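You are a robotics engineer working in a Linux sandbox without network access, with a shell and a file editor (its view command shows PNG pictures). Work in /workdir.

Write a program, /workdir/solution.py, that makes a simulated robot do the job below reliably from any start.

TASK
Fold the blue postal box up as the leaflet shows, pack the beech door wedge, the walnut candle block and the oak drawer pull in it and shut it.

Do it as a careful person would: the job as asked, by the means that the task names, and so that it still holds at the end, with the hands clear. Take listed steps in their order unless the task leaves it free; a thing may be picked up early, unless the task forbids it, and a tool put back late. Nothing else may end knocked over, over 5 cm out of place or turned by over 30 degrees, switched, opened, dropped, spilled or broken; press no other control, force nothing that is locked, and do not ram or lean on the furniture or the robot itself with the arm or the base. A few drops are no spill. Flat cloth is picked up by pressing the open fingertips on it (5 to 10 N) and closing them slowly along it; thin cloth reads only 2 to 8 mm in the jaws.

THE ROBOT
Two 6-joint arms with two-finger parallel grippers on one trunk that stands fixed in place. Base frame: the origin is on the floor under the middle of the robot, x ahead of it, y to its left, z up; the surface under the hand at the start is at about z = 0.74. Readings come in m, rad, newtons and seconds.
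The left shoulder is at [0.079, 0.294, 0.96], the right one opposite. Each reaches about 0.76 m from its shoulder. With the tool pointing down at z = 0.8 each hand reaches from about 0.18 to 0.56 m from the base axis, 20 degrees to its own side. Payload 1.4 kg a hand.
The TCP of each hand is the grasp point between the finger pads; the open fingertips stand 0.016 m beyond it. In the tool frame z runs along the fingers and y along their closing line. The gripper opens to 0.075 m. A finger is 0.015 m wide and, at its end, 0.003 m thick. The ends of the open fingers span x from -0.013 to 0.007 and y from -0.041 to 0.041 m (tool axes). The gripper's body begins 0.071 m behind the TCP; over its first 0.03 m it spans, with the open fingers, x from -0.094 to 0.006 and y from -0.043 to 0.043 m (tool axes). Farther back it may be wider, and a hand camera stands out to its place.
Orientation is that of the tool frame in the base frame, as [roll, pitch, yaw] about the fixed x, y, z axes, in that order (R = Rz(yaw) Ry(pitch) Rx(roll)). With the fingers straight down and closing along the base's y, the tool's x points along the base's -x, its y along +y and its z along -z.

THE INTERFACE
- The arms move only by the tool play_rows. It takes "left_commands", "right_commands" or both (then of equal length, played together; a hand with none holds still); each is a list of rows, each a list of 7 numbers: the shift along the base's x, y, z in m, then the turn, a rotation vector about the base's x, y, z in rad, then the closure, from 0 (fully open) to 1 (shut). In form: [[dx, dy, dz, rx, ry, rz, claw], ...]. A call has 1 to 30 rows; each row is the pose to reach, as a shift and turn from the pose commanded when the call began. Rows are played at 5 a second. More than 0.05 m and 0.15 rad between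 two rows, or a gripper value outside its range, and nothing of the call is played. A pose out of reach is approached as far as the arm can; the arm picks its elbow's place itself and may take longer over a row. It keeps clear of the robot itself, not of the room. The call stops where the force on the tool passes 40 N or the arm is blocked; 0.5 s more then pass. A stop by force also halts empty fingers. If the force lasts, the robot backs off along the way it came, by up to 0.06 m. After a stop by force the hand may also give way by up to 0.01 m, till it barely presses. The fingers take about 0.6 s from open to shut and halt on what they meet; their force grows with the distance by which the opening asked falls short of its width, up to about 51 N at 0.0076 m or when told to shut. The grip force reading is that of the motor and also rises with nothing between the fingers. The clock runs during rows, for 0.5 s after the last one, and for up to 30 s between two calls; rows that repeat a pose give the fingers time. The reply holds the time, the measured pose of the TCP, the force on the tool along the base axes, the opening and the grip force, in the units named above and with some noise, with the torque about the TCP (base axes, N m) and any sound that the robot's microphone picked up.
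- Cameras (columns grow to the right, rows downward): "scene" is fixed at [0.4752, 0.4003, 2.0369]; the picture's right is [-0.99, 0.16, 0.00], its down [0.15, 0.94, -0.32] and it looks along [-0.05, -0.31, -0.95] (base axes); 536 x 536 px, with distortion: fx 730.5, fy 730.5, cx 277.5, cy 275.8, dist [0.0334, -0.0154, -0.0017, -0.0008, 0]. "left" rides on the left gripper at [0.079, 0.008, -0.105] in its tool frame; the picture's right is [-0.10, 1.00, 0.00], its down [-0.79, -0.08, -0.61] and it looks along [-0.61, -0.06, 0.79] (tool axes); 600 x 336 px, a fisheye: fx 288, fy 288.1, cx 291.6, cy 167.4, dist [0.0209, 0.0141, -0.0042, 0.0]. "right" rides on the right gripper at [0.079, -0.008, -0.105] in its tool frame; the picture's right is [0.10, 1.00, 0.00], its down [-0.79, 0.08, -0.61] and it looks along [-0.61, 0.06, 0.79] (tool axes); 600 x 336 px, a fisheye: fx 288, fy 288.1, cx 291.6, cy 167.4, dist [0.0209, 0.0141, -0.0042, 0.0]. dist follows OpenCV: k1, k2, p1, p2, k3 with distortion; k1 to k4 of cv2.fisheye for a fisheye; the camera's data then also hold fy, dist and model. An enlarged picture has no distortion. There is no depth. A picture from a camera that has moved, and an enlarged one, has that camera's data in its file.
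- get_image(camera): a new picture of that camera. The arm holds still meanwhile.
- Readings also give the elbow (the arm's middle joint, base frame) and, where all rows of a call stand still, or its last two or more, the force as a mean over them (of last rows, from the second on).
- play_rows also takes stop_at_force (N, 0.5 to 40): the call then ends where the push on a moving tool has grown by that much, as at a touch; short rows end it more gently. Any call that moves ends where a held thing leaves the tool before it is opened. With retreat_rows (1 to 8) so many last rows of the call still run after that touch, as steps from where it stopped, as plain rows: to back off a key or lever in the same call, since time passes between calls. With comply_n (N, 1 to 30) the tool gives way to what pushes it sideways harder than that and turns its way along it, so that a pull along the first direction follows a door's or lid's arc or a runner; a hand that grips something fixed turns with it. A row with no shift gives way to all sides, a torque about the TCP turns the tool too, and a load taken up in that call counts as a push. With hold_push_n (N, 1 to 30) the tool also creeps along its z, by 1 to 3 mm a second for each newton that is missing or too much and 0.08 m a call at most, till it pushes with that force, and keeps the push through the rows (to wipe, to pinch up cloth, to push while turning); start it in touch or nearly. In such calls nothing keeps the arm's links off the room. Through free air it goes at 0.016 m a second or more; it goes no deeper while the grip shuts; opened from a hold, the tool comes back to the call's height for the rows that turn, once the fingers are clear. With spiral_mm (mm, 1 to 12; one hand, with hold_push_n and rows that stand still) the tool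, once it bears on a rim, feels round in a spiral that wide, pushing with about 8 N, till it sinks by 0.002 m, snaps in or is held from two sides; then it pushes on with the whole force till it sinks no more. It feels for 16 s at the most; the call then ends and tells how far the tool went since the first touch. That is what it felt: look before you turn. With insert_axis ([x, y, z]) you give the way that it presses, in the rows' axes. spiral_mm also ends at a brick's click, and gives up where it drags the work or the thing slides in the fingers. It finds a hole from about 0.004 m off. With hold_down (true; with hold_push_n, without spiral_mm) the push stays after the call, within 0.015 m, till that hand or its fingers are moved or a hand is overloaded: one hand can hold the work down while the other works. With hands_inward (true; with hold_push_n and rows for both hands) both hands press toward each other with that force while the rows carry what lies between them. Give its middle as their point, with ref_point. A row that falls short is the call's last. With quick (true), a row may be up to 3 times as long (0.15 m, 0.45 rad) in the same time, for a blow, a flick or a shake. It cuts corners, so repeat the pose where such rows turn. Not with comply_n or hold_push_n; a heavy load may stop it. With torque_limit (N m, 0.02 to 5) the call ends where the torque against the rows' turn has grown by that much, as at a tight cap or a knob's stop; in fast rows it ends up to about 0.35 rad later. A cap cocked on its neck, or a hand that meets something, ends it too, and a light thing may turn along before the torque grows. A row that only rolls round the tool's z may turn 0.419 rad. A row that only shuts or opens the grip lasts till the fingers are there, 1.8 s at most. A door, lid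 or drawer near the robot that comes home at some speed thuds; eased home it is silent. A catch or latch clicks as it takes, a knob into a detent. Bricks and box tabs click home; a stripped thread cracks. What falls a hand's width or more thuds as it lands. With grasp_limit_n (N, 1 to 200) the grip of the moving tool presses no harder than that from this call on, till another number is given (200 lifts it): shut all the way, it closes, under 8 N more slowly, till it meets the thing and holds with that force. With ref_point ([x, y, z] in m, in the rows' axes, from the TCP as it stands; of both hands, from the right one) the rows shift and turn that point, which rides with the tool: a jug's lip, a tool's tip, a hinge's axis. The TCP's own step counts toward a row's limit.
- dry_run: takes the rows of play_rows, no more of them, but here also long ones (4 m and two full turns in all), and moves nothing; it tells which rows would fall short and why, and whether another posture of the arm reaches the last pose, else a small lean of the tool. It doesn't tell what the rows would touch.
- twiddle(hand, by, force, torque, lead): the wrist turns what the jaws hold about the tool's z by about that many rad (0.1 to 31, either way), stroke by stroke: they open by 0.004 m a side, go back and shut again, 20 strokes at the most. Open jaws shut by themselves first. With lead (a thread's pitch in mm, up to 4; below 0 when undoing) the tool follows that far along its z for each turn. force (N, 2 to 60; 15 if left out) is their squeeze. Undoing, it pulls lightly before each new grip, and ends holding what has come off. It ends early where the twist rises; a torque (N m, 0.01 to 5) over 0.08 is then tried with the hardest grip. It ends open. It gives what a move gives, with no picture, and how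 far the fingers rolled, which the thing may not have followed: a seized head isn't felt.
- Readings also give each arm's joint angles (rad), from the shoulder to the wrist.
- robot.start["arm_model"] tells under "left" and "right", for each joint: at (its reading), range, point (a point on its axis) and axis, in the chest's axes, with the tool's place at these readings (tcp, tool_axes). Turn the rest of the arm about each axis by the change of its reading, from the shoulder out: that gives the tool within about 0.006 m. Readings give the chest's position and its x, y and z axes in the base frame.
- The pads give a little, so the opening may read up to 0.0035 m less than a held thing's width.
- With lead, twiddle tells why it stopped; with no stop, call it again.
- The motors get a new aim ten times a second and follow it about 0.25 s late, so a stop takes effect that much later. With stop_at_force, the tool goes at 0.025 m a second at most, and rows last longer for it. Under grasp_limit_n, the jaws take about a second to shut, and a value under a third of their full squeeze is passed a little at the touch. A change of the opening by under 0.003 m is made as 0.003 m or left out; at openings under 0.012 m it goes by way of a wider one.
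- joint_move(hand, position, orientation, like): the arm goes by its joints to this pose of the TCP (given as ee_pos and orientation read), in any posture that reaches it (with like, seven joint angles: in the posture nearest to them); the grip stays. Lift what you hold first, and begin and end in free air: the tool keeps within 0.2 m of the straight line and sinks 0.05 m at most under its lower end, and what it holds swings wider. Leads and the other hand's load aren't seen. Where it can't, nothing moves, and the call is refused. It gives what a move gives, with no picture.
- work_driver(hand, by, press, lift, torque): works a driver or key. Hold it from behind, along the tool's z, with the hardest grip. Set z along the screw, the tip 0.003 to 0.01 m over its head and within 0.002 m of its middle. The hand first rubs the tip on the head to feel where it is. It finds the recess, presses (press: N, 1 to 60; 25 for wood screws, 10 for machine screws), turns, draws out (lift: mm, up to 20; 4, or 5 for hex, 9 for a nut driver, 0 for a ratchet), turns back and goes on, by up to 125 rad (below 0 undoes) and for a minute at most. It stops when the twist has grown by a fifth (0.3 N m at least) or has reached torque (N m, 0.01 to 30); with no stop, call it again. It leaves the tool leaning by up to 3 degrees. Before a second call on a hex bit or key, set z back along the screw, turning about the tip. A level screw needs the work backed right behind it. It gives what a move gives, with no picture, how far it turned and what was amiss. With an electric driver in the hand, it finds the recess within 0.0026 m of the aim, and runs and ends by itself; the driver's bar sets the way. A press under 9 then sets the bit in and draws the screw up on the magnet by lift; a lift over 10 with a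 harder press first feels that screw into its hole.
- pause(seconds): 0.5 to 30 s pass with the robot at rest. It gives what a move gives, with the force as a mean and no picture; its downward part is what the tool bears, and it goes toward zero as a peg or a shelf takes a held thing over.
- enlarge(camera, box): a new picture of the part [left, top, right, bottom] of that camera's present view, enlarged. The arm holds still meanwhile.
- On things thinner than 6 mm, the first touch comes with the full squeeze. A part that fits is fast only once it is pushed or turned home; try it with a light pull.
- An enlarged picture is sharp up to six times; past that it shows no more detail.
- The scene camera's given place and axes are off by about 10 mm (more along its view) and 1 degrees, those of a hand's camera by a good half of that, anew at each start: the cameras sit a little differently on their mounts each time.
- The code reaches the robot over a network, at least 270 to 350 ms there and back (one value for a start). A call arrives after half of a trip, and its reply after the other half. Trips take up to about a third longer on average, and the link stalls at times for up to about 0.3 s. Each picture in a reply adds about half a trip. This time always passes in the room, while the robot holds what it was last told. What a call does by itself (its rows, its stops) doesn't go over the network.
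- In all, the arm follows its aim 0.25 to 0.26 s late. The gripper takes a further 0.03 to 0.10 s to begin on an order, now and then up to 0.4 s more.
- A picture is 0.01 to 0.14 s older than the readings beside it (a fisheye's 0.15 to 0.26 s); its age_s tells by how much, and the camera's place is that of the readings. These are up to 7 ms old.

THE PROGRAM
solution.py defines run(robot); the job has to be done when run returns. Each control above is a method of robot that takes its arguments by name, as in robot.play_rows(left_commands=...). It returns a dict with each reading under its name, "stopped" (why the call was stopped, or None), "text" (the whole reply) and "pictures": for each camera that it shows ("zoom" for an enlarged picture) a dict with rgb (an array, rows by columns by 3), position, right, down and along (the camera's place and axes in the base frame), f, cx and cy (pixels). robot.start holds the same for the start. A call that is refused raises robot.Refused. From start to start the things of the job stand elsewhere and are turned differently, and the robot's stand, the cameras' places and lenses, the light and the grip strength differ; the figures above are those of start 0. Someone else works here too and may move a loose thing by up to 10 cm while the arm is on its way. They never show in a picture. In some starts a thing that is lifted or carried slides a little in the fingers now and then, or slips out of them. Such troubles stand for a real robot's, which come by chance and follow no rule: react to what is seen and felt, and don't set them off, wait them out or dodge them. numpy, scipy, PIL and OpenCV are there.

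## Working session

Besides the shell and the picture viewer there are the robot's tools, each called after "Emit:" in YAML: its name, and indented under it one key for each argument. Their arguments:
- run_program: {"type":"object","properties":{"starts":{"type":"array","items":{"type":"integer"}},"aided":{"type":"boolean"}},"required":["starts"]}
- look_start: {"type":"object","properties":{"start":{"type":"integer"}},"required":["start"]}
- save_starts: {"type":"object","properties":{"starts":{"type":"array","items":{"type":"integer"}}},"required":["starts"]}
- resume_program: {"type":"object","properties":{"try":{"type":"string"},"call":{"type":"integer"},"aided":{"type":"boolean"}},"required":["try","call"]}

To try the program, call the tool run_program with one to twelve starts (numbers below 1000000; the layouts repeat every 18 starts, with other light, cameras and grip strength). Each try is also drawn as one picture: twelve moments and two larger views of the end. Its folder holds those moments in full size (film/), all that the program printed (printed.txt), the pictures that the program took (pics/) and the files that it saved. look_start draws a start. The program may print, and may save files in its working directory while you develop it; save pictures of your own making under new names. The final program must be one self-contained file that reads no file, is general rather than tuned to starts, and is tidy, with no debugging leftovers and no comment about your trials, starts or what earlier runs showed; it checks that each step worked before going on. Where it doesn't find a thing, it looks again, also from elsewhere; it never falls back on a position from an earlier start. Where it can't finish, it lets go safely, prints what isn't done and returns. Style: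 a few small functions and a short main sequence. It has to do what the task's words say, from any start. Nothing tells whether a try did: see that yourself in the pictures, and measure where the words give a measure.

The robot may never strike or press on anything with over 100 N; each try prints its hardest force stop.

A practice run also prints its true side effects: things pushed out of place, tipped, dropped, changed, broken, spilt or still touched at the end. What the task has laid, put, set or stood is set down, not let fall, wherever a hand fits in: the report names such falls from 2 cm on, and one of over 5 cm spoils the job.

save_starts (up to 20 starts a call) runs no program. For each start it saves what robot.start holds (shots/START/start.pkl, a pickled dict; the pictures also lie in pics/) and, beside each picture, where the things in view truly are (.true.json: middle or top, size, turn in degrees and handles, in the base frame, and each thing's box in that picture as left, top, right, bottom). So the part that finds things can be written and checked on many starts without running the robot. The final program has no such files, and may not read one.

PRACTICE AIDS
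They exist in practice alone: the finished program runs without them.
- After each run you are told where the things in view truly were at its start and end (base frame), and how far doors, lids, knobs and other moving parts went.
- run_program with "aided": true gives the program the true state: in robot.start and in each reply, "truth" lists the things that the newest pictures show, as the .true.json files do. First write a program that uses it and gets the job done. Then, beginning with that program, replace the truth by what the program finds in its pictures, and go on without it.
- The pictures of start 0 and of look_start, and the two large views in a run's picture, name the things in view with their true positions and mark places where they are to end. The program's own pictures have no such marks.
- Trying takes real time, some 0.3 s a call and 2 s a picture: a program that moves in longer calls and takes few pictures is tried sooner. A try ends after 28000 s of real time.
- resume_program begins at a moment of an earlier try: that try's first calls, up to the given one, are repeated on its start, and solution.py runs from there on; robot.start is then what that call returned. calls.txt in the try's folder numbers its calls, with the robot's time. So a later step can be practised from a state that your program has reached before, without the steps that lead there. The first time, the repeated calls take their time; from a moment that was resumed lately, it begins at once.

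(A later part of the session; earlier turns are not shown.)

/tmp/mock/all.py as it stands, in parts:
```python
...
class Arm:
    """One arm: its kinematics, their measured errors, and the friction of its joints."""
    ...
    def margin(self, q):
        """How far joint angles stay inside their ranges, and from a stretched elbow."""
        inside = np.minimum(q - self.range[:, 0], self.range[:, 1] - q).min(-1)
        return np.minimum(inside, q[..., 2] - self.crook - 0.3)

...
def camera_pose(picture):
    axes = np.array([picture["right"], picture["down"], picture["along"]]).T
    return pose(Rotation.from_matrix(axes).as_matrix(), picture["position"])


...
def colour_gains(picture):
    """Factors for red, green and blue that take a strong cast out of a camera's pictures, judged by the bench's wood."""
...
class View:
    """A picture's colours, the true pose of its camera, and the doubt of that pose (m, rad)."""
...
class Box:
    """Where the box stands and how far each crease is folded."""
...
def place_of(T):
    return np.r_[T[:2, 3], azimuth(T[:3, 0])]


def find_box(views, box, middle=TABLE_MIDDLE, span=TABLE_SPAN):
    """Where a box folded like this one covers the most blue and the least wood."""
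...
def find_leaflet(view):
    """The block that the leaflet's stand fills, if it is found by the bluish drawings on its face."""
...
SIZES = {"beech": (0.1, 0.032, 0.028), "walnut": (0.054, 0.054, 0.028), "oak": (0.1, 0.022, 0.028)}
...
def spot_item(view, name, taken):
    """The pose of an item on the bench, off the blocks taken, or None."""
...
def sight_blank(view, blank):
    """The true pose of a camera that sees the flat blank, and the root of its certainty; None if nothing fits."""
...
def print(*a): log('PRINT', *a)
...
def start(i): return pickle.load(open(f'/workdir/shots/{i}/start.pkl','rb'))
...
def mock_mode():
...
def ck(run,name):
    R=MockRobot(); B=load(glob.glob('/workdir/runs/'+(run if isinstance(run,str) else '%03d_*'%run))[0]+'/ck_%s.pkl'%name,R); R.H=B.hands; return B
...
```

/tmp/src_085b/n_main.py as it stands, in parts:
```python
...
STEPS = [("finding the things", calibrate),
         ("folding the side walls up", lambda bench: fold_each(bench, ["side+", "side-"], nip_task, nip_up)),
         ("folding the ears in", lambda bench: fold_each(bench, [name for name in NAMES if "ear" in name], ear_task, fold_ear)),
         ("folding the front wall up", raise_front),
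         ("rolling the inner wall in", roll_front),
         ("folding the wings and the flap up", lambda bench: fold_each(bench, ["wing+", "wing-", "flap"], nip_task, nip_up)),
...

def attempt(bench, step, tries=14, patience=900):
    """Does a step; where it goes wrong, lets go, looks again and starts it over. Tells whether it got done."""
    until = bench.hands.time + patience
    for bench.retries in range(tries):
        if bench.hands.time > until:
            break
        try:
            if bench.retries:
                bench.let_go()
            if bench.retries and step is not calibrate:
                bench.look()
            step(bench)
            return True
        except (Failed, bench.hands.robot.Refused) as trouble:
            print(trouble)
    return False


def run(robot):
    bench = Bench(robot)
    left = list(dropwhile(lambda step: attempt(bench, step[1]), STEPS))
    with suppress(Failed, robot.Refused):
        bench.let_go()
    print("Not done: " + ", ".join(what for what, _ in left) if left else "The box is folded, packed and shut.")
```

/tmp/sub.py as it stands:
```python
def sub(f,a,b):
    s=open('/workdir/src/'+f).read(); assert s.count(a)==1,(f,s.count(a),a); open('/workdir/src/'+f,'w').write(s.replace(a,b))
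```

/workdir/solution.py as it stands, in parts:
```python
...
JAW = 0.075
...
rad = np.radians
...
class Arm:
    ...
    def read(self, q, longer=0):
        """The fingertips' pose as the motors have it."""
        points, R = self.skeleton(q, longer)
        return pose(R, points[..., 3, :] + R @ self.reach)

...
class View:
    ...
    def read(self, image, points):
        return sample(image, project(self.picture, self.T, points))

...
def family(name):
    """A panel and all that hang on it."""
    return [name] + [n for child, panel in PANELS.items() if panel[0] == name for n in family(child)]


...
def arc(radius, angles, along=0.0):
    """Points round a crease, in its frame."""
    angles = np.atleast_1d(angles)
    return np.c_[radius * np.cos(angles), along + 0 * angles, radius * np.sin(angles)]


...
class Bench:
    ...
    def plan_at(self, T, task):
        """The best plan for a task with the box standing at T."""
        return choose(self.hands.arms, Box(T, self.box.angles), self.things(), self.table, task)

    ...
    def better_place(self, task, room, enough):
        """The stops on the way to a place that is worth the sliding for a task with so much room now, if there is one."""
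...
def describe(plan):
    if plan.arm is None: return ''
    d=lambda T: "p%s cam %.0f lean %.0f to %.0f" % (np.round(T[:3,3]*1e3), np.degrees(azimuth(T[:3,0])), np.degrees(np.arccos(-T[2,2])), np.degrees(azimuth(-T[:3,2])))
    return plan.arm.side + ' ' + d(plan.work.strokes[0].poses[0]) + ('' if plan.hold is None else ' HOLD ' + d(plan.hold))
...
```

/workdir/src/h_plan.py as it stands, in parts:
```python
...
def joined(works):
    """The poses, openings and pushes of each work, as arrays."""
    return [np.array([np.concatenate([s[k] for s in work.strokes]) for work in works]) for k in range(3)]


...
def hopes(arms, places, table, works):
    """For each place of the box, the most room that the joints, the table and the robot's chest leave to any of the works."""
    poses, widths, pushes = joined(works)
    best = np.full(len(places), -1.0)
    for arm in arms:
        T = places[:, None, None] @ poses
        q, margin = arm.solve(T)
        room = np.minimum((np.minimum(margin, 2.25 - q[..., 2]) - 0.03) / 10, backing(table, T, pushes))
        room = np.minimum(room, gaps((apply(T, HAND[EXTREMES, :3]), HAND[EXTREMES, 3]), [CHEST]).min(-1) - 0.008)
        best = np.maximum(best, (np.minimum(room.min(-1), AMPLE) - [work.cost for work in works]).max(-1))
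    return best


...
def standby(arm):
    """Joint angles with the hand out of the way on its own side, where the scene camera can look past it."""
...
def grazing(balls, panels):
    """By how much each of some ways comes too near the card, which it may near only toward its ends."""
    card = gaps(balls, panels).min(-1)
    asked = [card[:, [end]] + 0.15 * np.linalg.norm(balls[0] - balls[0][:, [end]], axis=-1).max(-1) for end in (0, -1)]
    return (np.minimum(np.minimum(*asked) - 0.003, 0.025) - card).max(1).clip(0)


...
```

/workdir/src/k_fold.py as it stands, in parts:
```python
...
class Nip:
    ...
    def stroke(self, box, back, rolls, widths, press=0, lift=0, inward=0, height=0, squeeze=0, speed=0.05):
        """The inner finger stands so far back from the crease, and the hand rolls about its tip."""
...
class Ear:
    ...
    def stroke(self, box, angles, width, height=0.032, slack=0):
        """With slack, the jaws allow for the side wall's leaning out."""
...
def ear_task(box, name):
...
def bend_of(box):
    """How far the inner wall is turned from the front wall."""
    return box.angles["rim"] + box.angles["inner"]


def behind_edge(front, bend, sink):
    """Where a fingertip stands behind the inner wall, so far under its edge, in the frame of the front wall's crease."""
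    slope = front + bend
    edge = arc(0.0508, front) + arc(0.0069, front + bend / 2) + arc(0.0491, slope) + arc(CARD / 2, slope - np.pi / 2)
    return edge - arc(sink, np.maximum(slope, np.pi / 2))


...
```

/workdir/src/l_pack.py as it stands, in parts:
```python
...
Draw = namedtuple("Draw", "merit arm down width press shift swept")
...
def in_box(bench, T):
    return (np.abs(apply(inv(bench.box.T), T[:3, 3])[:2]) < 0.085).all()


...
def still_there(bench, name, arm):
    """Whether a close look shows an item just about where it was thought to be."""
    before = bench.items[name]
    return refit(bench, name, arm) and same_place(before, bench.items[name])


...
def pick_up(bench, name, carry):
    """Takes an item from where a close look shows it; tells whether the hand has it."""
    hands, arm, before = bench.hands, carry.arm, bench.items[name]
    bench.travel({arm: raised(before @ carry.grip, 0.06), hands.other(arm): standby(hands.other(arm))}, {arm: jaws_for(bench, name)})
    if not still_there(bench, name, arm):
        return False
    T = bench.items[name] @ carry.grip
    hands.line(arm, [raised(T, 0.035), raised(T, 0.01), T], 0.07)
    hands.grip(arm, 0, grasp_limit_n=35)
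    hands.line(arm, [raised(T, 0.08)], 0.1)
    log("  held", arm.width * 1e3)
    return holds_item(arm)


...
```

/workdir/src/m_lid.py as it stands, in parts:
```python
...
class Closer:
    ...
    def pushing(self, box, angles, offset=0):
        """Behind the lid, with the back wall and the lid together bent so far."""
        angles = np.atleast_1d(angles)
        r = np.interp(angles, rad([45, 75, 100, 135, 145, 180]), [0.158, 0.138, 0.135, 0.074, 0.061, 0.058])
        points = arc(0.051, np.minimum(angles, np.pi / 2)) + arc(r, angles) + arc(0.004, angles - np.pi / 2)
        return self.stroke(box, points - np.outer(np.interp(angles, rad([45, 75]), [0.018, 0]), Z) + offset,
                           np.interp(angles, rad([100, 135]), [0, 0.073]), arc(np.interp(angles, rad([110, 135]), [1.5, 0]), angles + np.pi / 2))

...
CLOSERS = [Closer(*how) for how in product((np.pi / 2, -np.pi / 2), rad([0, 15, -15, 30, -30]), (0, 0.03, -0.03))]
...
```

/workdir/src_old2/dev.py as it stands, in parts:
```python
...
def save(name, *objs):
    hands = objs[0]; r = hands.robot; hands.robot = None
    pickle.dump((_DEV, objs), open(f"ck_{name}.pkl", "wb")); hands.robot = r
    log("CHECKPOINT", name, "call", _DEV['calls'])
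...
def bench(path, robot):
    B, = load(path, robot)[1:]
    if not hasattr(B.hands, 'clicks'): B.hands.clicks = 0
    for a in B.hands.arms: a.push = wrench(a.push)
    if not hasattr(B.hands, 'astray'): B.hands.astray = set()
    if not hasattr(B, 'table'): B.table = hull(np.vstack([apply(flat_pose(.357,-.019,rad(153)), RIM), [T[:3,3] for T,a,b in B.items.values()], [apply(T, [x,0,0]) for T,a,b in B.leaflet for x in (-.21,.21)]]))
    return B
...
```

```bash
cd /workdir && python3 my/off.py <<'E'
import os,pickle,json
from PIL import Image
for i in sorted(int(x) for x in os.listdir('/workdir/shots')):
    s=pickle.load(open(f'/workdir/shots/{i}/start.pkl','rb'))
    for cam,p in s['pictures'].items():
        g=colour_gains(p)
        if np.abs(g-1).max()>0.005: print(i,cam,g.round(2))
s=pickle.load(open('/workdir/shots/74/start.pkl','rb')); g=colour_gains(s['pictures']['scene'])
def load(f):
    p=json.load(open(f+'.json')); p['rgb']=np.float32(np.array(Image.open(f+'.png').convert('RGB'))*g); return p
p=load('/workdir/runs/085_start74/pics/003_scene'); v=View(p,camera_pose(p))
print(find_leaflet(v) is not None); b=find_box([v],Box(np.eye(4))); print(place_of(b.T))
for n in SIZES:
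    T=spot_item(v,n,[]); print(n,None if T is None else place_of(T).round(3))
print([(t['name'],t.get('centre')) for t in json.load(open('/workdir/shots/74/pics/000_scene.true.json'))['things'][:5]])
import glob
z=sorted(glob.glob('/workdir/runs/085_start74/pics/*zoom.png'))[0]; p=load(z[:-4]); v=View(p,camera_pose(p),(0.01,0.02))
print(sight_blank(v,b) is not None)
for i in (79,3,0):
    s=pickle.load(open(f'/workdir/shots/{i}/start.pkl','rb'))
    for side in('left','right'):
        a=Arm(s,side); q=standby(a); print(i,side,q.round(2),a.margin(q).round(2))
E
grep -n "log(\|tr()\|describe" src/[a-z]_*.py | cut -c1-110; sed -n 1,22p src/a_base.py
```

```text
2 scene [0.98 1.   1.01]
5 right [1.04 1.   0.94]
18 left [1.01 1.   0.99]
40 right [1.05 1.   0.94]
41 right [1.01 1.   0.99]
58 right [1.02 1.   0.97]
74 scene [0.79 1.   1.16]
202 right [1.01 1.   0.98]
leaflet [ 0.723 -0.216 -2.304] 1.453
True
[ 0.453 -0.047  2.435]
item beech [0.32 0.05 0.04]
beech [ 0.733 -0.033  2.985]
item walnut [0.63 0.16 0.11]
walnut [ 0.751  0.114 -0.942]
item oak [0.37 0.07 0.02]
oak [0.652 0.187 1.204]
[('blue postal box', [0.459, -0.03, 0.741]), ('beech door wedge', [0.726, -0.023, 0.754]), ('blue postal box inside', None), ('walnut candle block', [0.742, 0.121, 0.754]), ('oak drawer pull', [0.644, 0.191, 0.754])]
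sight 333 329 0.102
True
79 left [-0.75  0.12  1.62  1.39  1.57  0.  ] 0.14
79 right [-2.05  0.12  1.62  1.39  1.57 -0.  ] 0.14
3 left [-1.55  0.12  1.62  1.39  1.57  0.  ] 0.14
3 right [-0.75  0.12  1.62  1.39  1.57 -0.  ] 0.14
0 left [-0.75  0.12  1.62  1.4   1.57  0.  ] 0.14
0 right [-0.75  0.12  1.62  1.4   1.57  0.  ] 0.14
src/c_cam.py:43:    r, g, b = (np.log(sample(colour, pixels) + 2) for colour in cv2.split(blurred(picture["rgb
src/e_see.py:56:    log("leaflet", place_of(T), match)
src/e_see.py:130:    r, g, b = (np.log(np.nan_to_num(view.read(colour, top)) + 2) for colour in view.colours)
src/e_see.py:167:    log("item", name, np.round([f[0] for f in found], 2))
src/e_see.py:249:    log("sight", len(misfit), (np.abs(misfit) < 1).sum(), np.nanmedian(np.abs(misfit)))
src/e_see.py:320:    log("fit", fit.cost, len(fit.fun), fit.x[:3], np.abs(fit.fun).max(), np.flatnonzero(np.ab
src/h_plan.py:187:    log("route", spread, best[0], best[2], best[3])
src/i_bench.py:142:            log("plan", task.moving[:1], plan.room, describe(plan))
src/j_setup.py:17:    log("spot", name, place_of(T), match)
src/k_fold.py:78:    log("NIP", nip.name, round(np.degrees(rest)), 12, 2, "dig", dig, "toward %.2f" % ((box.T 
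src/k_fold.py:249:        log("   TRY", press)
src/k_fold.py:379:        log("   BEND", round(np.degrees(rolling_front(bend))), round(np.degrees(bend)), "pla
src/k_fold.py:420:            log("   LIMIT", limit, "w%.1f" % (arm.width * 1e3), tr())
src/l_pack.py:74:    log("refit", name, (place_of(T) - place_of(bench.items[name])) * [1e3, 1e3, 57], np.round
src/l_pack.py:86:    log("in box", name, match)
src/l_pack.py:132:    log("  held", arm.width * 1e3)
src/l_pack.py:224:    log("draw", name, best[0], best[1].merit, best[1].shift, np.round(best[1].down[:3, 2], 2
src/l_pack.py:271:        log("carry", name, carry.room, carry.arm.side, carry.mirror, np.round(carry.grip[:3,
from collections import Counter, namedtuple
from contextlib import suppress
from copy import copy
from functools import partial
from itertools import dropwhile, product

import cv2
import numpy as np
from scipy.ndimage import map_coordinates
from scipy.optimize import least_squares
from scipy.spatial.transform import Rotation

TABLE = 0.74
CARD = 0.003
TIP = 0.018                      # where the fingertips touch, beyond the TCP
JAW = 0.075
X, Y, Z = np.eye(3)
rad = np.radians


class Failed(Exception):
    """A step of the job can't be done."""
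```

```bash
cd /workdir && python3 -c "
from PIL import Image
W=Image.new('RGB',(1800,672))
for i,f in enumerate(['506_right','515_right','525_right','512_scene','520_zoom','526_zoom']):
    m=Image.open(f'runs/085_start87/pics/{f}.png').convert('RGB'); m.thumbnail((600,336)); W.paste(m,(600*(i%3),336*(i//3)))
W.save('/tmp/c.png')"; for f in 506 515 525; do cut -c1-150 runs/085_start87/pics/${f}_right.json; echo; done; sed -n '/^\[455 /,/^\[482 /p' runs/085_start87/log.txt | grep -i "text\|stop"; sed -n 96,149p src/b_arm.py
```

```text
{"position": [0.3766, -0.1768, 0.9102], "right": [-0.999, 0.04, -0.0185], "down": [0.0111, 0.6332, 0.774], "along": [0.0427, 0.773, -0.633], "f": 288.

{"position": [0.377, -0.1774, 0.9098], "right": [-0.9992, 0.0358, -0.0146], "down": [0.0113, 0.6318, 0.775], "along": [0.037, 0.7743, -0.6318], "f": 2

{"position": [0.3799, -0.1074, 0.9252], "right": [-0.9999, 0.0145, 0.0063], "down": [0.0151, 0.7535, 0.6572], "along": [0.0048, 0.6572, -0.7537], "f":

        return np.minimum(inside, q[..., 2] - self.crook - 0.3)

    def strain(self, q, push):
        """How far the aims must lie beyond the joints for the fingertips to give a force and a torque."""
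        T, nudged = self.read(q)[..., None, :, :], self.read(q[..., None, :] + 1e-5 * np.eye(6))
        spin = (nudged[..., :3, :3] @ np.swapaxes(T[..., :3, :3], -1, -2))[..., [2, 0, 1], [1, 2, 0]]
        levers = np.concatenate([nudged[..., :3, 3] - T[..., :3, 3], spin], -1) / 1e-5
        return (levers * wrench(push)[..., None, :]).sum(-1) / STIFFNESS

    def lag(self, q, way):
        """How far the joints stay behind their aims: their friction grows with the weight they bear."""
        points, R = self.skeleton(q)
        out = heading(self.sign * q[0])
        shoulder, elbow, fore, wrist = points @ out
        hand = wrist + 0.07 * R[:, 2] @ out
        forearm = 9.8 * (hand - elbow) + 7.8 * (fore - elbow)
        load = np.array([0, forearm + 29.4 * (elbow - shoulder), forearm, 9.8 * (hand - fore),
                         0.7 * R[:, 2] @ np.cross(Z, out), 0])
        return way * (FRICTION[0] + FRICTION[1] * np.abs(load)) + FRICTION[2] * load

    def aims(self, path):
        """Motor aims that make the joints follow a path in spite of their friction."""
        at, aims = self.goal, []
        for q in path:
            moved = np.abs(q - at) > 0.0015
            self.way = np.where(moved, np.sign(q - at), self.way)
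            at = np.where(moved, q, at)
            aims.append(q + self.lag(q, self.way) - (self.error[3] + PLAY) * self.way)
        return np.array(aims)

    def nudged(self, q):
        """Aims for a small correction of an arm that stands free."""
        short = q - (self.error[3] + PLAY) * self.way - self.q
        way = np.where(np.abs(short) > 0.0025, np.sign(short), 0)
        back = self.q + 0.5 * short + 0.9 * self.lag(q, way)
        aim = np.where(way == 0, self.aim, np.where(way == self.way, self.aim + 0.9 * short, back))
        self.way = np.where(way == 0, self.way, way)
        return aim

    def rows(self, aims, claws):
        tcp = self.read(np.vstack([self.aim, aims])) @ pose(p=-TIP * Z)
        turns = turn_of(tcp[1:, :3, :3] @ tcp[0, :3, :3].T)
        return np.c_[tcp[1:, :3, 3] - tcp[0, :3, 3], turns, claws].tolist()

    def rest(self):
        """After a stop the motors aim at where the joints are."""
        self.aim, self.goal, self.push = self.q.copy(), self.q.copy(), np.zeros(6)

    def take(self, reply):
        if self.side + "_joint angles" in reply:
            self.q = np.array(reply[self.side + "_joint angles"])[JOINTS]
            self.width = reply[self.side + "_grip_width"]
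            self.force = np.array(reply[self.side + "_force"])
```

View /tmp/c.png

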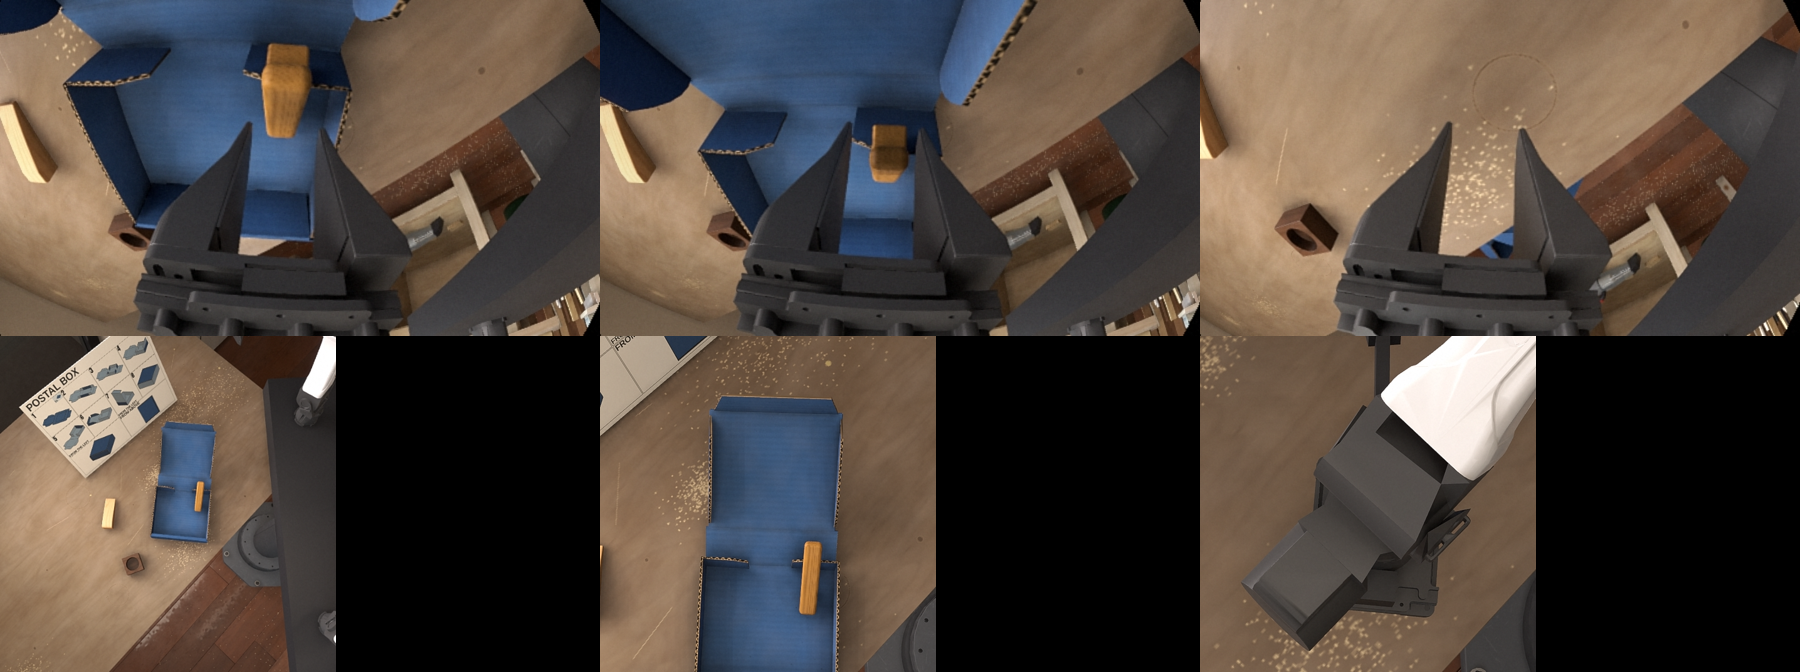

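```bash
cd /workdir && PYTHONPATH=my python3 - <<'E'
from sub import sub
sub('h_plan.py','card[:, [end]] + 0.15 *','card[:, [end]] + 0.2 *')
sub('h_plan.py','- 0.003, 0.025) - card)','- 0.003, 0.032) - card)')
sub('l_pack.py','''    if not still_there(bench, name, arm):
        return False
''','''    if not in_box(bench, before) and not still_there(bench, name, arm):     # in the box it may lean on a wall and look unlike itself
        return False
''')
sub('n_main.py','except (Failed, bench.hands.robot.Refused) as trouble:','except (Failed, bench.hands.robot.Refused, *NO_FIT) as trouble:')
sub('n_main.py','with suppress(Failed, robot.Refused):','with suppress(Failed, robot.Refused, *NO_FIT):')
sub('n_main.py','''

def attempt(''','''NO_FIT = ValueError, IndexError      # from a search or a fit that has nothing to go on


def attempt(''')
E
cat > my/final.py <<'E'
import ast,glob,builtins,symtable
src=''.join(open(f).read() for f in sorted(glob.glob('/workdir/src/[a-z]_*.py')))
drop=set()
for n in ast.walk(ast.parse(src)):
    if isinstance(n,ast.Expr) and isinstance(n.value,ast.Call) and getattr(n.value.func,'id','')=='log':
        drop|=set(range(n.lineno,n.end_lineno+1))
head='''"""Folds the blue postal box as its leaflet shows, packs the three wooden pieces in it and shuts it.

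The arms and cameras are first measured on views of the flat blank. From then on a model of the box is fitted to
the pictures after every stroke, and a step that hasn't come off is started over. STEPS, at the end, lists the job.
"""
'''
out=head+''.join(l for k,l in enumerate(src.splitlines(True),1) if k not in drop)
open('/workdir/solution.py','w').write(out)
tree=ast.parse(out); G={}; exec(compile(out,'s','exec'),G)
def walk(t):
    for s in t.get_symbols():
        if s.is_global() and s.is_referenced() and s.get_name() not in G and not hasattr(builtins,s.get_name()): print('undefined',t.get_name(),s.get_name())
    for c in t.get_children(): walk(c)
walk(symtable.symtable(out,'s','exec'))
loads={n.id for n in ast.walk(tree) if isinstance(n,ast.Name) and isinstance(n.ctx,ast.Load)}|{n.attr for n in ast.walk(tree) if isinstance(n,ast.Attribute) and isinstance(n.ctx,ast.Load)}
print('unused globals',[k for k in G if k not in loads and not k.startswith('__')])
for f in ast.walk(tree):
    if isinstance(f,ast.FunctionDef):
        if f.name not in loads and not f.name.startswith('__'): print('unused def',f.name)
        L={n.id for n in ast.walk(f) if isinstance(n,ast.Name) and isinstance(n.ctx,ast.Load)}
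        U={n.id for n in ast.walk(f) if isinstance(n,ast.Name) and isinstance(n.ctx,ast.Store)}|{a.arg for a in f.args.args}
        if U-L-{'_','self'}: print('unused in',f.name,U-L-{'_','self'})
    if isinstance(f,ast.Attribute) and isinstance(f.ctx,ast.Store) and f.attr not in loads: print('unused attr',f.attr)
print(len(out.splitlines()),'lines; longest',max(map(len,out.splitlines())), 'over 140:',sum(len(l)>140 for l in out.splitlines()))
E
python3 my/final.py; grep -n -i "truth\|start [0-9]\|trial\|debug\|pickle\|open(" solution.py; cat my/m2.py
(timeout 150 python3 my/off.py my/m2.py 13 > /tmp/m13.txt 2>&1 &) ; timeout 150 python3 my/off.py my/m2.py 79 > /tmp/m79.txt 2>&1; sleep 3; for f in /tmp/m13.txt /tmp/m79.txt; do grep -v "^route" $f | tail -8 | cut -c1-160; grep "^route" $f | awk '{print $2}' | sort | uniq -c | tr '\n' ' '; done
```

```text
undefined top name
undefined top k
undefined top crease
undefined top z
undefined top x
undefined top y
undefined top a
undefined top d
undefined top yaw
undefined top lean
undefined top toward
undefined top angle
undefined top b
undefined top how
unused globals ['run']
unused in hopes {'widths'}
unused def run
2515 lines; longest 168 over 140: 9
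import sys
mock_mode(); lg=log
for i in map(int,sys.argv[2:]):
    log=lambda *a:None
    B=mock_bench(i); p=place_of(B.box.T)*[100,100,57.3]
    print(i,'(%.0f,%.0f,%.0f)'%tuple(p),rehearse(B),flush=True)
79 (40,-18,156) | 19 15 | 18 11 -1000 S(46,-18,180) 13 -1000 S(42,-15,-168) 13 | 8 | 15 | 20 17 -1000 S(44,-6,168) 5 | 13 | o9 | b-13 D-0 S(38,-21,180) b-12 D-0
```

```bash
cd /workdir && sed -n 105,215p src/m_lid.py; sed -n 228,276p src/k_fold.py
```

```text
class Tucker:
    """The hand that leans out over the front wall; places are those of its upper finger, from that wall's crease."""

    def __init__(self, R, along):
        self.leant, self.steep, self.along = R, about(1, rad(22) - np.arctan2(-R[0, 2], -R[2, 2])) @ R, along

    def stroke(self, box, x, z, width=0, push=0, aside=0, steep=True):
        R = self.steep if steep else self.leant
        return stroke(box.crease("front"), R, np.array([x, self.along + aside, z]) + corner_drop(R) * Z, width, -push * X, 0.08, -X)

    def holding(self, box):
        """The jaws' ends stand astride the wall's top corner."""
        return self.stroke(box, -0.0042, 0.0535, 0.01, steep=False)

    def leaving(self, box):
        way = [self.stroke(box, x, z, 0.02, steep=False) for x, z in ((-0.005, 0.068), (0.008, 0.077), (0.035, 0.077))]
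        return chain(*way, self.stroke(box, 0.045, 0.07))

    def retreating(self, box):
        return chain(self.stroke(box, 0.005, 0.075), self.stroke(box, 0.05, 0.1))


def shut_task(box):
    tuckers = [Tucker(leaning(yaw, 0, lean) @ about(1, pitch), along) for along, lean, pitch, yaw
               in product((0, 0.025, -0.025), rad([42, 35]), rad([0, 15, -15, 30, -30]), rad([90, -90]))]
    holds = np.array([tucker.holding(box).poses[0] for tucker in tuckers])
    later = np.array([chain(tucker.leaving(box), tucker.retreating(box)).poses for tucker in tuckers])
    return Task([Work([c.pushing(box, box.angles["back"] + box.angles["lid"], [0.04, 0, 0]), c.pushing(box, rad([75, 100, 120, 135, 156, 180]))],
                      holds, -HOLD * Z, c.cost, c, later) for c in CLOSERS],
                family("back"), [{"back": a, "lid": b} for a, b in rad([[60, 0], [90, 0], [90, 22], [90, 45]])], 0.003)


def hold_front(bench, arm, hold):
    """Sets a hand on the front wall, where its own camera shows that wall, and feels that it bears on it."""
    box = bench.box
    bench.look(arm)
    seen, bench.box = bench.box, box
    for inward in (0, 0.003, 0.006):
        bench.press(arm, seen.T @ pose(p=inward * Y) @ hold)
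        if bench.place(arm, "front", -1)[2] > 0.04:
            return
        bench.hands.withdraw(arm, HOVER)
    raise Failed("the hand misses the front wall")


def lower_lid(bench, arm, closer):
    """Takes the lid over till the flap hangs just before the front wall; gives how much higher the hand has to aim."""
    box, offset = bench.box, np.zeros(3)
    for angles in np.array_split(np.linspace(box.angles["back"] + box.angles["lid"], rad(135), 10), 4):
        bench.do(arm, closer.pushing(box, angles), hold=HOLD)
    for point in np.array([[-47, 0, 96], [-48, 0, 86], [-52, 0, 83]]) / 1e3:
        bench.do(arm, closer.on_lid(box, *(point + offset)[::2]), hold=HOLD)
        offset += 0.7 * (point - bench.place(arm, "back", -1)) * [1, 0, 1]
        if offset[2] < -0.028:
            raise Failed("the lid doesn't go down")
    return offset[2]


def tuck_flap(bench, arm, closer, tucker, offset):
    """One hand pushes the flap in behind the front wall, then the other one presses the lid down; tells whether it gave way."""
    box, other = bench.box, bench.hands.other(arm)
    for x, push in ((0.024, 0), (0.008, 2), (-0.005, 3), (-0.013, 3.5), (-0.015, 4)):
        bench.do_both({other: tucker.stroke(box, x, 0.068, 0, push), arm: closer.on_lid(box, -0.061, 0.079 + offset, -X)})
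        offset += 0.6 * (0.079 - bench.place(arm, "back", -1)[2])
    for z, press, aside in ((0.073, 1, 0.006), (0.066, 4, -0.006), (0.063, 7, 0.006), (0.063, 10, 0)):
        bench.do_both({other: tucker.stroke(box, -0.015, 0.064, 0, 4, aside), arm: closer.on_lid(box, -0.061, z + offset, -X - press * Z)})
    down = bench.place(arm, "back", -1)[2] < 0.069
    if not down:
        bench.do(arm, closer.on_lid(box, -0.061, 0.085))
    bench.do(other, tucker.retreating(box))
    return down


def take_lid_over(bench, plan):
    """Lowers the lid, tucks its flap in and presses it home."""
    arm, closer, other = plan.arm, plan.work.how, bench.hands.other(plan.arm)
    hold = inv(bench.box.crease("front")) @ plan.hold
    tucker = Tucker(hold[:3, :3], hold[1, 3])
    bench.approach(plan, 0.01)
    hold_front(bench, other, plan.hold)
    offset = lower_lid(bench, arm, closer)
    bench.hands.grip(other, 0.02)
    bench.do(other, tucker.leaving(bench.box))
    if other.width > 0.005:
        raise Failed("the hand has caught the front wall")
    for _ in range(3):
        if tuck_flap(bench, arm, closer, tucker, offset):
            bench.do(arm, closer.on_lid(bench.box, -0.059, 0.054, -14 * Z))
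            bench.box, bench.guesses = bench.box.folded(SHUT), [SHUT, SHUT | {"flap": rad(26)}]
            bench.look(other)
            if bench.box.angles["flap"] > rad(60):
                break
            bench.do(arm, closer.on_lid(bench.box, -0.061, 0.082))
        bench.do(other, tucker.stroke(bench.box, 0.05, 0.07))
    bench.hands.wait(4)
    bench.do(arm, chain(closer.on_lid(bench.box, -0.055, 0.065), closer.on_lid(bench.box, -0.02, 0.13)))


def is_shut(box):
    return box.angles["back"] + box.angles["lid"] > rad(172)


def shut_lid(bench):
    if is_shut(bench.box):
        return
    plan = bench.plan(shut_task(bench.box))
    try:
        take_lid_over(bench, plan)
    finally:
        bench.guesses = [SHUT] + SPRUNG
    bench.look(bench.hands.other(plan.arm))

def front_task(box):
    frame, works = box.crease("front"), []
    for along in (0, 0.018, -0.018):
        holds = presses(apply(frame, [[-back, along + aside, CARD / 2] for back in (0.085, 0.11) for aside in (0, 0.018, -0.018)]))
        for yaw in (np.pi / 2, -np.pi / 2):
            for pitch in rad([0, 15, -15]):
                pad = Pad(leaning(yaw, 0, rad(5)) @ about(1, pitch), along)
                strokes = [pad.stroke(box, pad.beside(0.05)), pad.lifting(box, 11)[2], pad.stroke(box, *RAISING), pad.stroke(box, *LEAVING)]
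                works.append(Work(strokes, holds, 6.6 * frame[:3, 0] - 20 * Z, abs(pitch) / 60, pad))
    return Task(works, family("front"), [{"front": front, "rim": rad(50)} for front in rad([45, 75])])


def break_front(bench, arm, pad):
    """Breaks the front wall's creases, so that a fingertip fits under the far edge."""
    for press in (7, 10, 5, 12, 8, None):
        if bench.box.angles["front"] + bend_of(bench.box) / 2 > rad(7):
            return
        if not press:
            raise Failed("the front wall doesn't come up")
        expect_front(bench, rad(8), rad(16))
        log("   TRY", press)
        for s in pad.lifting(bench.box, press):
            bench.do(arm, s, hold=20)
        bench.look(arm)


def crease_rim(bench, arm, pad):
    offset = np.zeros(3)
    bench.do(arm, pad.entering(bench.box), hold=HOLD)
    for point, push in zip(*CREASING):
        bench.do(arm, pad.stroke(bench.box, point + offset, push), hold=HOLD)
        offset += 0.6 * (point - bench.place(arm, "front", 1)) * [1, 0, 1]


def raise_front(bench):
    """Creases the front wall's rim, and bends the wall up till it stays well off the table."""
    if bench.box.angles["front"] > rad(20):
        return
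    plan = bench.plan(front_task(bench.box))
    arm, pad = plan.arm, plan.work.how
    bench.begin(plan)
    break_front(bench, arm, pad)
    if bend_of(bench.box) < rad(36):
        crease_rim(bench, arm, pad)
    expect_front(bench, rad(32), rad(36))
    for part in (UNDER_RIDGE, RAISING, LEAVING):
        bench.do(arm, pad.stroke(bench.box, *part), hold=20)
    bench.end(plan)
```

```bash
cd /workdir && cat /tmp/m79.txt /tmp/m13.txt | cut -c1-500; sed -i 's/    poses, widths, pushes = joined(works)\n    best = np.full/X/' src/h_plan.py; PYTHONPATH=my python3 - <<'E'
from sub import sub
sub('h_plan.py','''    poses, widths, pushes = joined(works)
    best = np.full''','''    poses, _, pushes = joined(works)
    best = np.full''')
E
python3 my/final.py | tail -3; awk 'length>140{print NR": "$0}' solution.py; grep -n "def rehearse" -A45 my/mock.py | tail -32
```

```text
79 (40,-18,156) | 19 15 | 18 11 -1000 S(46,-18,180) 13 -1000 S(42,-15,-168) 13 | 8 | 15 | 20 17 -1000 S(44,-6,168) 5 | 13 | o9 | b-13 D-0 S(38,-21,180) b-12 D-0 b10 | w-7 S(36,-6,168) w9 | 17 t=794 calls=260 cpu=43
unused globals ['run']
unused def run
2515 lines; longest 168 over 140: 9
1839:         return self.stroke(box, np.vstack([[behind, 0, 0.11], [behind, 0, points[0, 2]], points]), JAW, np.vstack([0 * X, 0 * X, pushes]), 0.05, X)
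1848:         return self.stroke(box, behind_edge(box.angles["front"], bend_of(box), 0.014) + [[0.017, 0, 0.036], [0.017, 0, 0.002]], 0.05, side=-X)
1871:     rollers = [Roller(upright(yaw) @ about(1, pitch), bend_of(box) > rad(78)) for yaw in (np.pi / 2, -np.pi / 2) for pitch in rad([0, 15, -15, 30, -30])]
1875:                 family("front") + ["front ear+", "front ear-"], [{"front": a, "rim": b, "inner": 0} for a, b in rad([[45, 45], [90, 50], [90, 100]])])
2190:                 yield Draw(rooms[k] - costs[able[k]] - cost - (0.012 + 0.05 * topples) * (press > 0), arm, downs[able[k]], width, press, shift, swept)
2290:         return chain(stroke(box.crease("back"), R, edge - np.outer([0.028, 0], R[:, 2]), 0.036), self.lifting(box, box.angles["back"], 0.036))
2311:                            np.interp(angles, rad([100, 135]), [0, 0.073]), arc(np.interp(angles, rad([110, 135]), [1.5, 0]), angles + np.pi / 2))
2324:                        c.raising(box), c.leaving(box)], holds, -HOLD * Z, c.cost, c) for c in CLOSERS], family("back"), [{"back": a} for a in rad([30, 60, 90])], 0.003)
2388:     return Task([Work([c.pushing(box, box.angles["back"] + box.angles["lid"], [0.04, 0, 0]), c.pushing(box, rad([75, 100, 120, 135, 156, 180]))],
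40:def rehearse(B,first=1,last=10,verbose=False):
41-    out=[]; t0=time.time(); old=log
42-    def lg(*a):
43-        if verbose: old(*a)
44-        if a[0]=='STEP': out.append('|')
45-        if a[0]=='plan' and a[1]!=['floor']: out.append('%.0f'%(a[2]*1e3))
46-        if a[0]=='SLIDE from': out.append('S(%.0f,%.0f,%.0f)'%tuple(a[3]*[100,100,1]))
47-        if a[0]=='carry': out.append('%s%.0f'%(a[1][0],a[2]*1e3))
48-        if a[0]=='draw': out.append('D%.0f'%(a[3]*1e3))
49-        if a[0]=='route' and a[3]>.003: out.append('r%.0f'%(a[3]*1e3))
50-        if a[0]=='FAILED': out.append('FAILED')
51-    globals().update(log=lg, print=lambda *a: out.append('!'+str(a[0])[:20]))
52-    try: steps(B,first,last)
53-    finally: globals().update(log=old, print=_print)
54-    R=getattr(B.hands.robot,'r',B.hands.robot) if isinstance(B.hands.robot,Spy) else B.hands.robot
55-    return ' '.join(out)+' t=%.0f calls=%d cpu=%.0f'%(R.t,R.n,time.time()-t0)
```

```bash
cd /workdir && PYTHONPATH=my python3 - <<'E'
from sub import sub
sub('k_fold.py','''        return self.stroke(box, np.vstack([[behind, 0, 0.11], [behind, 0, points[0, 2]], points]), JAW, np.vstack([0 * X, 0 * X, pushes]), 0.05, X)''',
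'''        points = np.vstack([[behind, 0, 0.11], [behind, 0, points[0, 2]], points])
        return self.stroke(box, points, JAW, np.vstack([0 * X, 0 * X, pushes]), 0.05, X)''')
sub('k_fold.py','''        return self.stroke(box, behind_edge(box.angles["front"], bend_of(box), 0.014) + [[0.017, 0, 0.036], [0.017, 0, 0.002]], 0.05, side=-X)''',
'''        point = behind_edge(box.angles["front"], bend_of(box), 0.014)
        return self.stroke(box, point + [[0.017, 0, 0.036], [0.017, 0, 0.002]], 0.05, side=-X)''')
sub('k_fold.py','''bend_of(box) > rad(78)) for yaw in''','''bend_of(box) > rad(78))
               for yaw in''')
sub('k_fold.py','''["front ear+", "front ear-"], [{"front": a''','''["front ear+", "front ear-"],
                [{"front": a''')
sub('l_pack.py','''                yield Draw(rooms[k] - costs[able[k]] - cost - (0.012 + 0.05 * topples) * (press > 0), arm,''','''                merit = rooms[k] - costs[able[k]] - cost - (0.012 + 0.05 * topples) * (press > 0)
                yield Draw(merit, arm,''')
sub('m_lid.py','''R[:, 2]), 0.036), self.lifting''','''R[:, 2]), 0.036),
                     self.lifting''')
sub('m_lid.py','''[0, 0.073]), arc(''','''[0, 0.073]),
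                           arc(''')
sub('m_lid.py','''for c in CLOSERS], family("back"), [{"back": a} for''','''for c in CLOSERS],
                family("back"), [{"back": a} for''')
sub('m_lid.py','''[0.04, 0, 0]), c.pushing(box, rad([75, 100, 120, 135, 156, 180]))],
                      holds''','''[0.04, 0, 0]),
                       c.pushing(box, rad([75, 100, 120, 135, 156, 180]))], holds''')
E
python3 my/final.py | tail -3; cat /tmp/m13.txt | cut -c1-400; (timeout 100 python3 my/off.py my/m2.py 3 > /tmp/m3.txt 2>&1 &); python3 my/off.py <<'E'
import pickle,time
mock_mode(); log=lambda *a:None
B=ck('085_start80','5')
import json
for a in B.hands.arms: a.eye=np.array(json.load(open('/workdir/runs/085_start80/pics/000_scene.json'))['position'])
print({k:round(np.degrees(v)) for k,v in B.box.angles.items()}, B.bends)
t=ear_task(B.box,'back ear-'); p=B.plan_at(B.box.T,t); print(len(t.works),p.room,describe(p))
print(len(B.better_place(t,p.room,0.006)))
E
for i in $(seq 60); do [ -s /tmp/m3.txt ] && break; sleep 1; done; cat /tmp/m3.txt /tmp/m13.txt | cut -c1-400; cp -r src /tmp/src_086; cp solution.py /tmp/solution_086.py
```

```text
unused globals ['run']
unused def run
2523 lines; longest 140 over 140: 0
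{'floor': 0, 'front': 90, 'rim': 81, 'inner': 98, 'back': 0, 'lid': 0, 'flap': 49, 'side+': 89, 'wing+': 93, 'back ear+': 93, 'front ear+': 90, 'side-': 89, 'wing-': 95, 'back ear-': 74, 'front ear-': 90} Counter({'side+': 1, 'side-': 1, 'front ear+': np.int64(1), 'front ear-': np.int64(1), 'back ear-': np.int64(1), 'back ear+': np.int64(1), 'wing+': 1, 'wing-': 1})
16 -0.0042339743982594494 right p[-54.  88.  75.] cam -164 lean 17 to 16 HOLD p[ 60. 180.   5.] cam -52 lean 30 to 0
1
3 (44,-1,124) | 19 11 | 18 17 -6 S(42,0,160) 15 -1000 S(40,-3,-176) 19 | 8 | 19 | 20 -2 S(44,0,172) 13 4 S(42,0,160) 17 | -8 S(44,0,172) 15 | o9 | b-19 D-16 b3 | w2 | 18 t=777 calls=255 cpu=35
13 (35,-13,121) | 19 20 | 15 -12 S(38,-18,133) 12 8 -1000 S(40,-15,133) 9 | -1000 S(34,-15,109) 4 | -3 S(34,-6,157) 16 | -4 S(36,-3,157) 2 -5 -1000 S(48,-9,133) 13 | -1000 S(34,-6,169) 3 | o-8 S(32,-6,-131) o0 | b10 | w10 | -1000 S(40,3,-179) 18 t=844 calls=278 cpu=94
```

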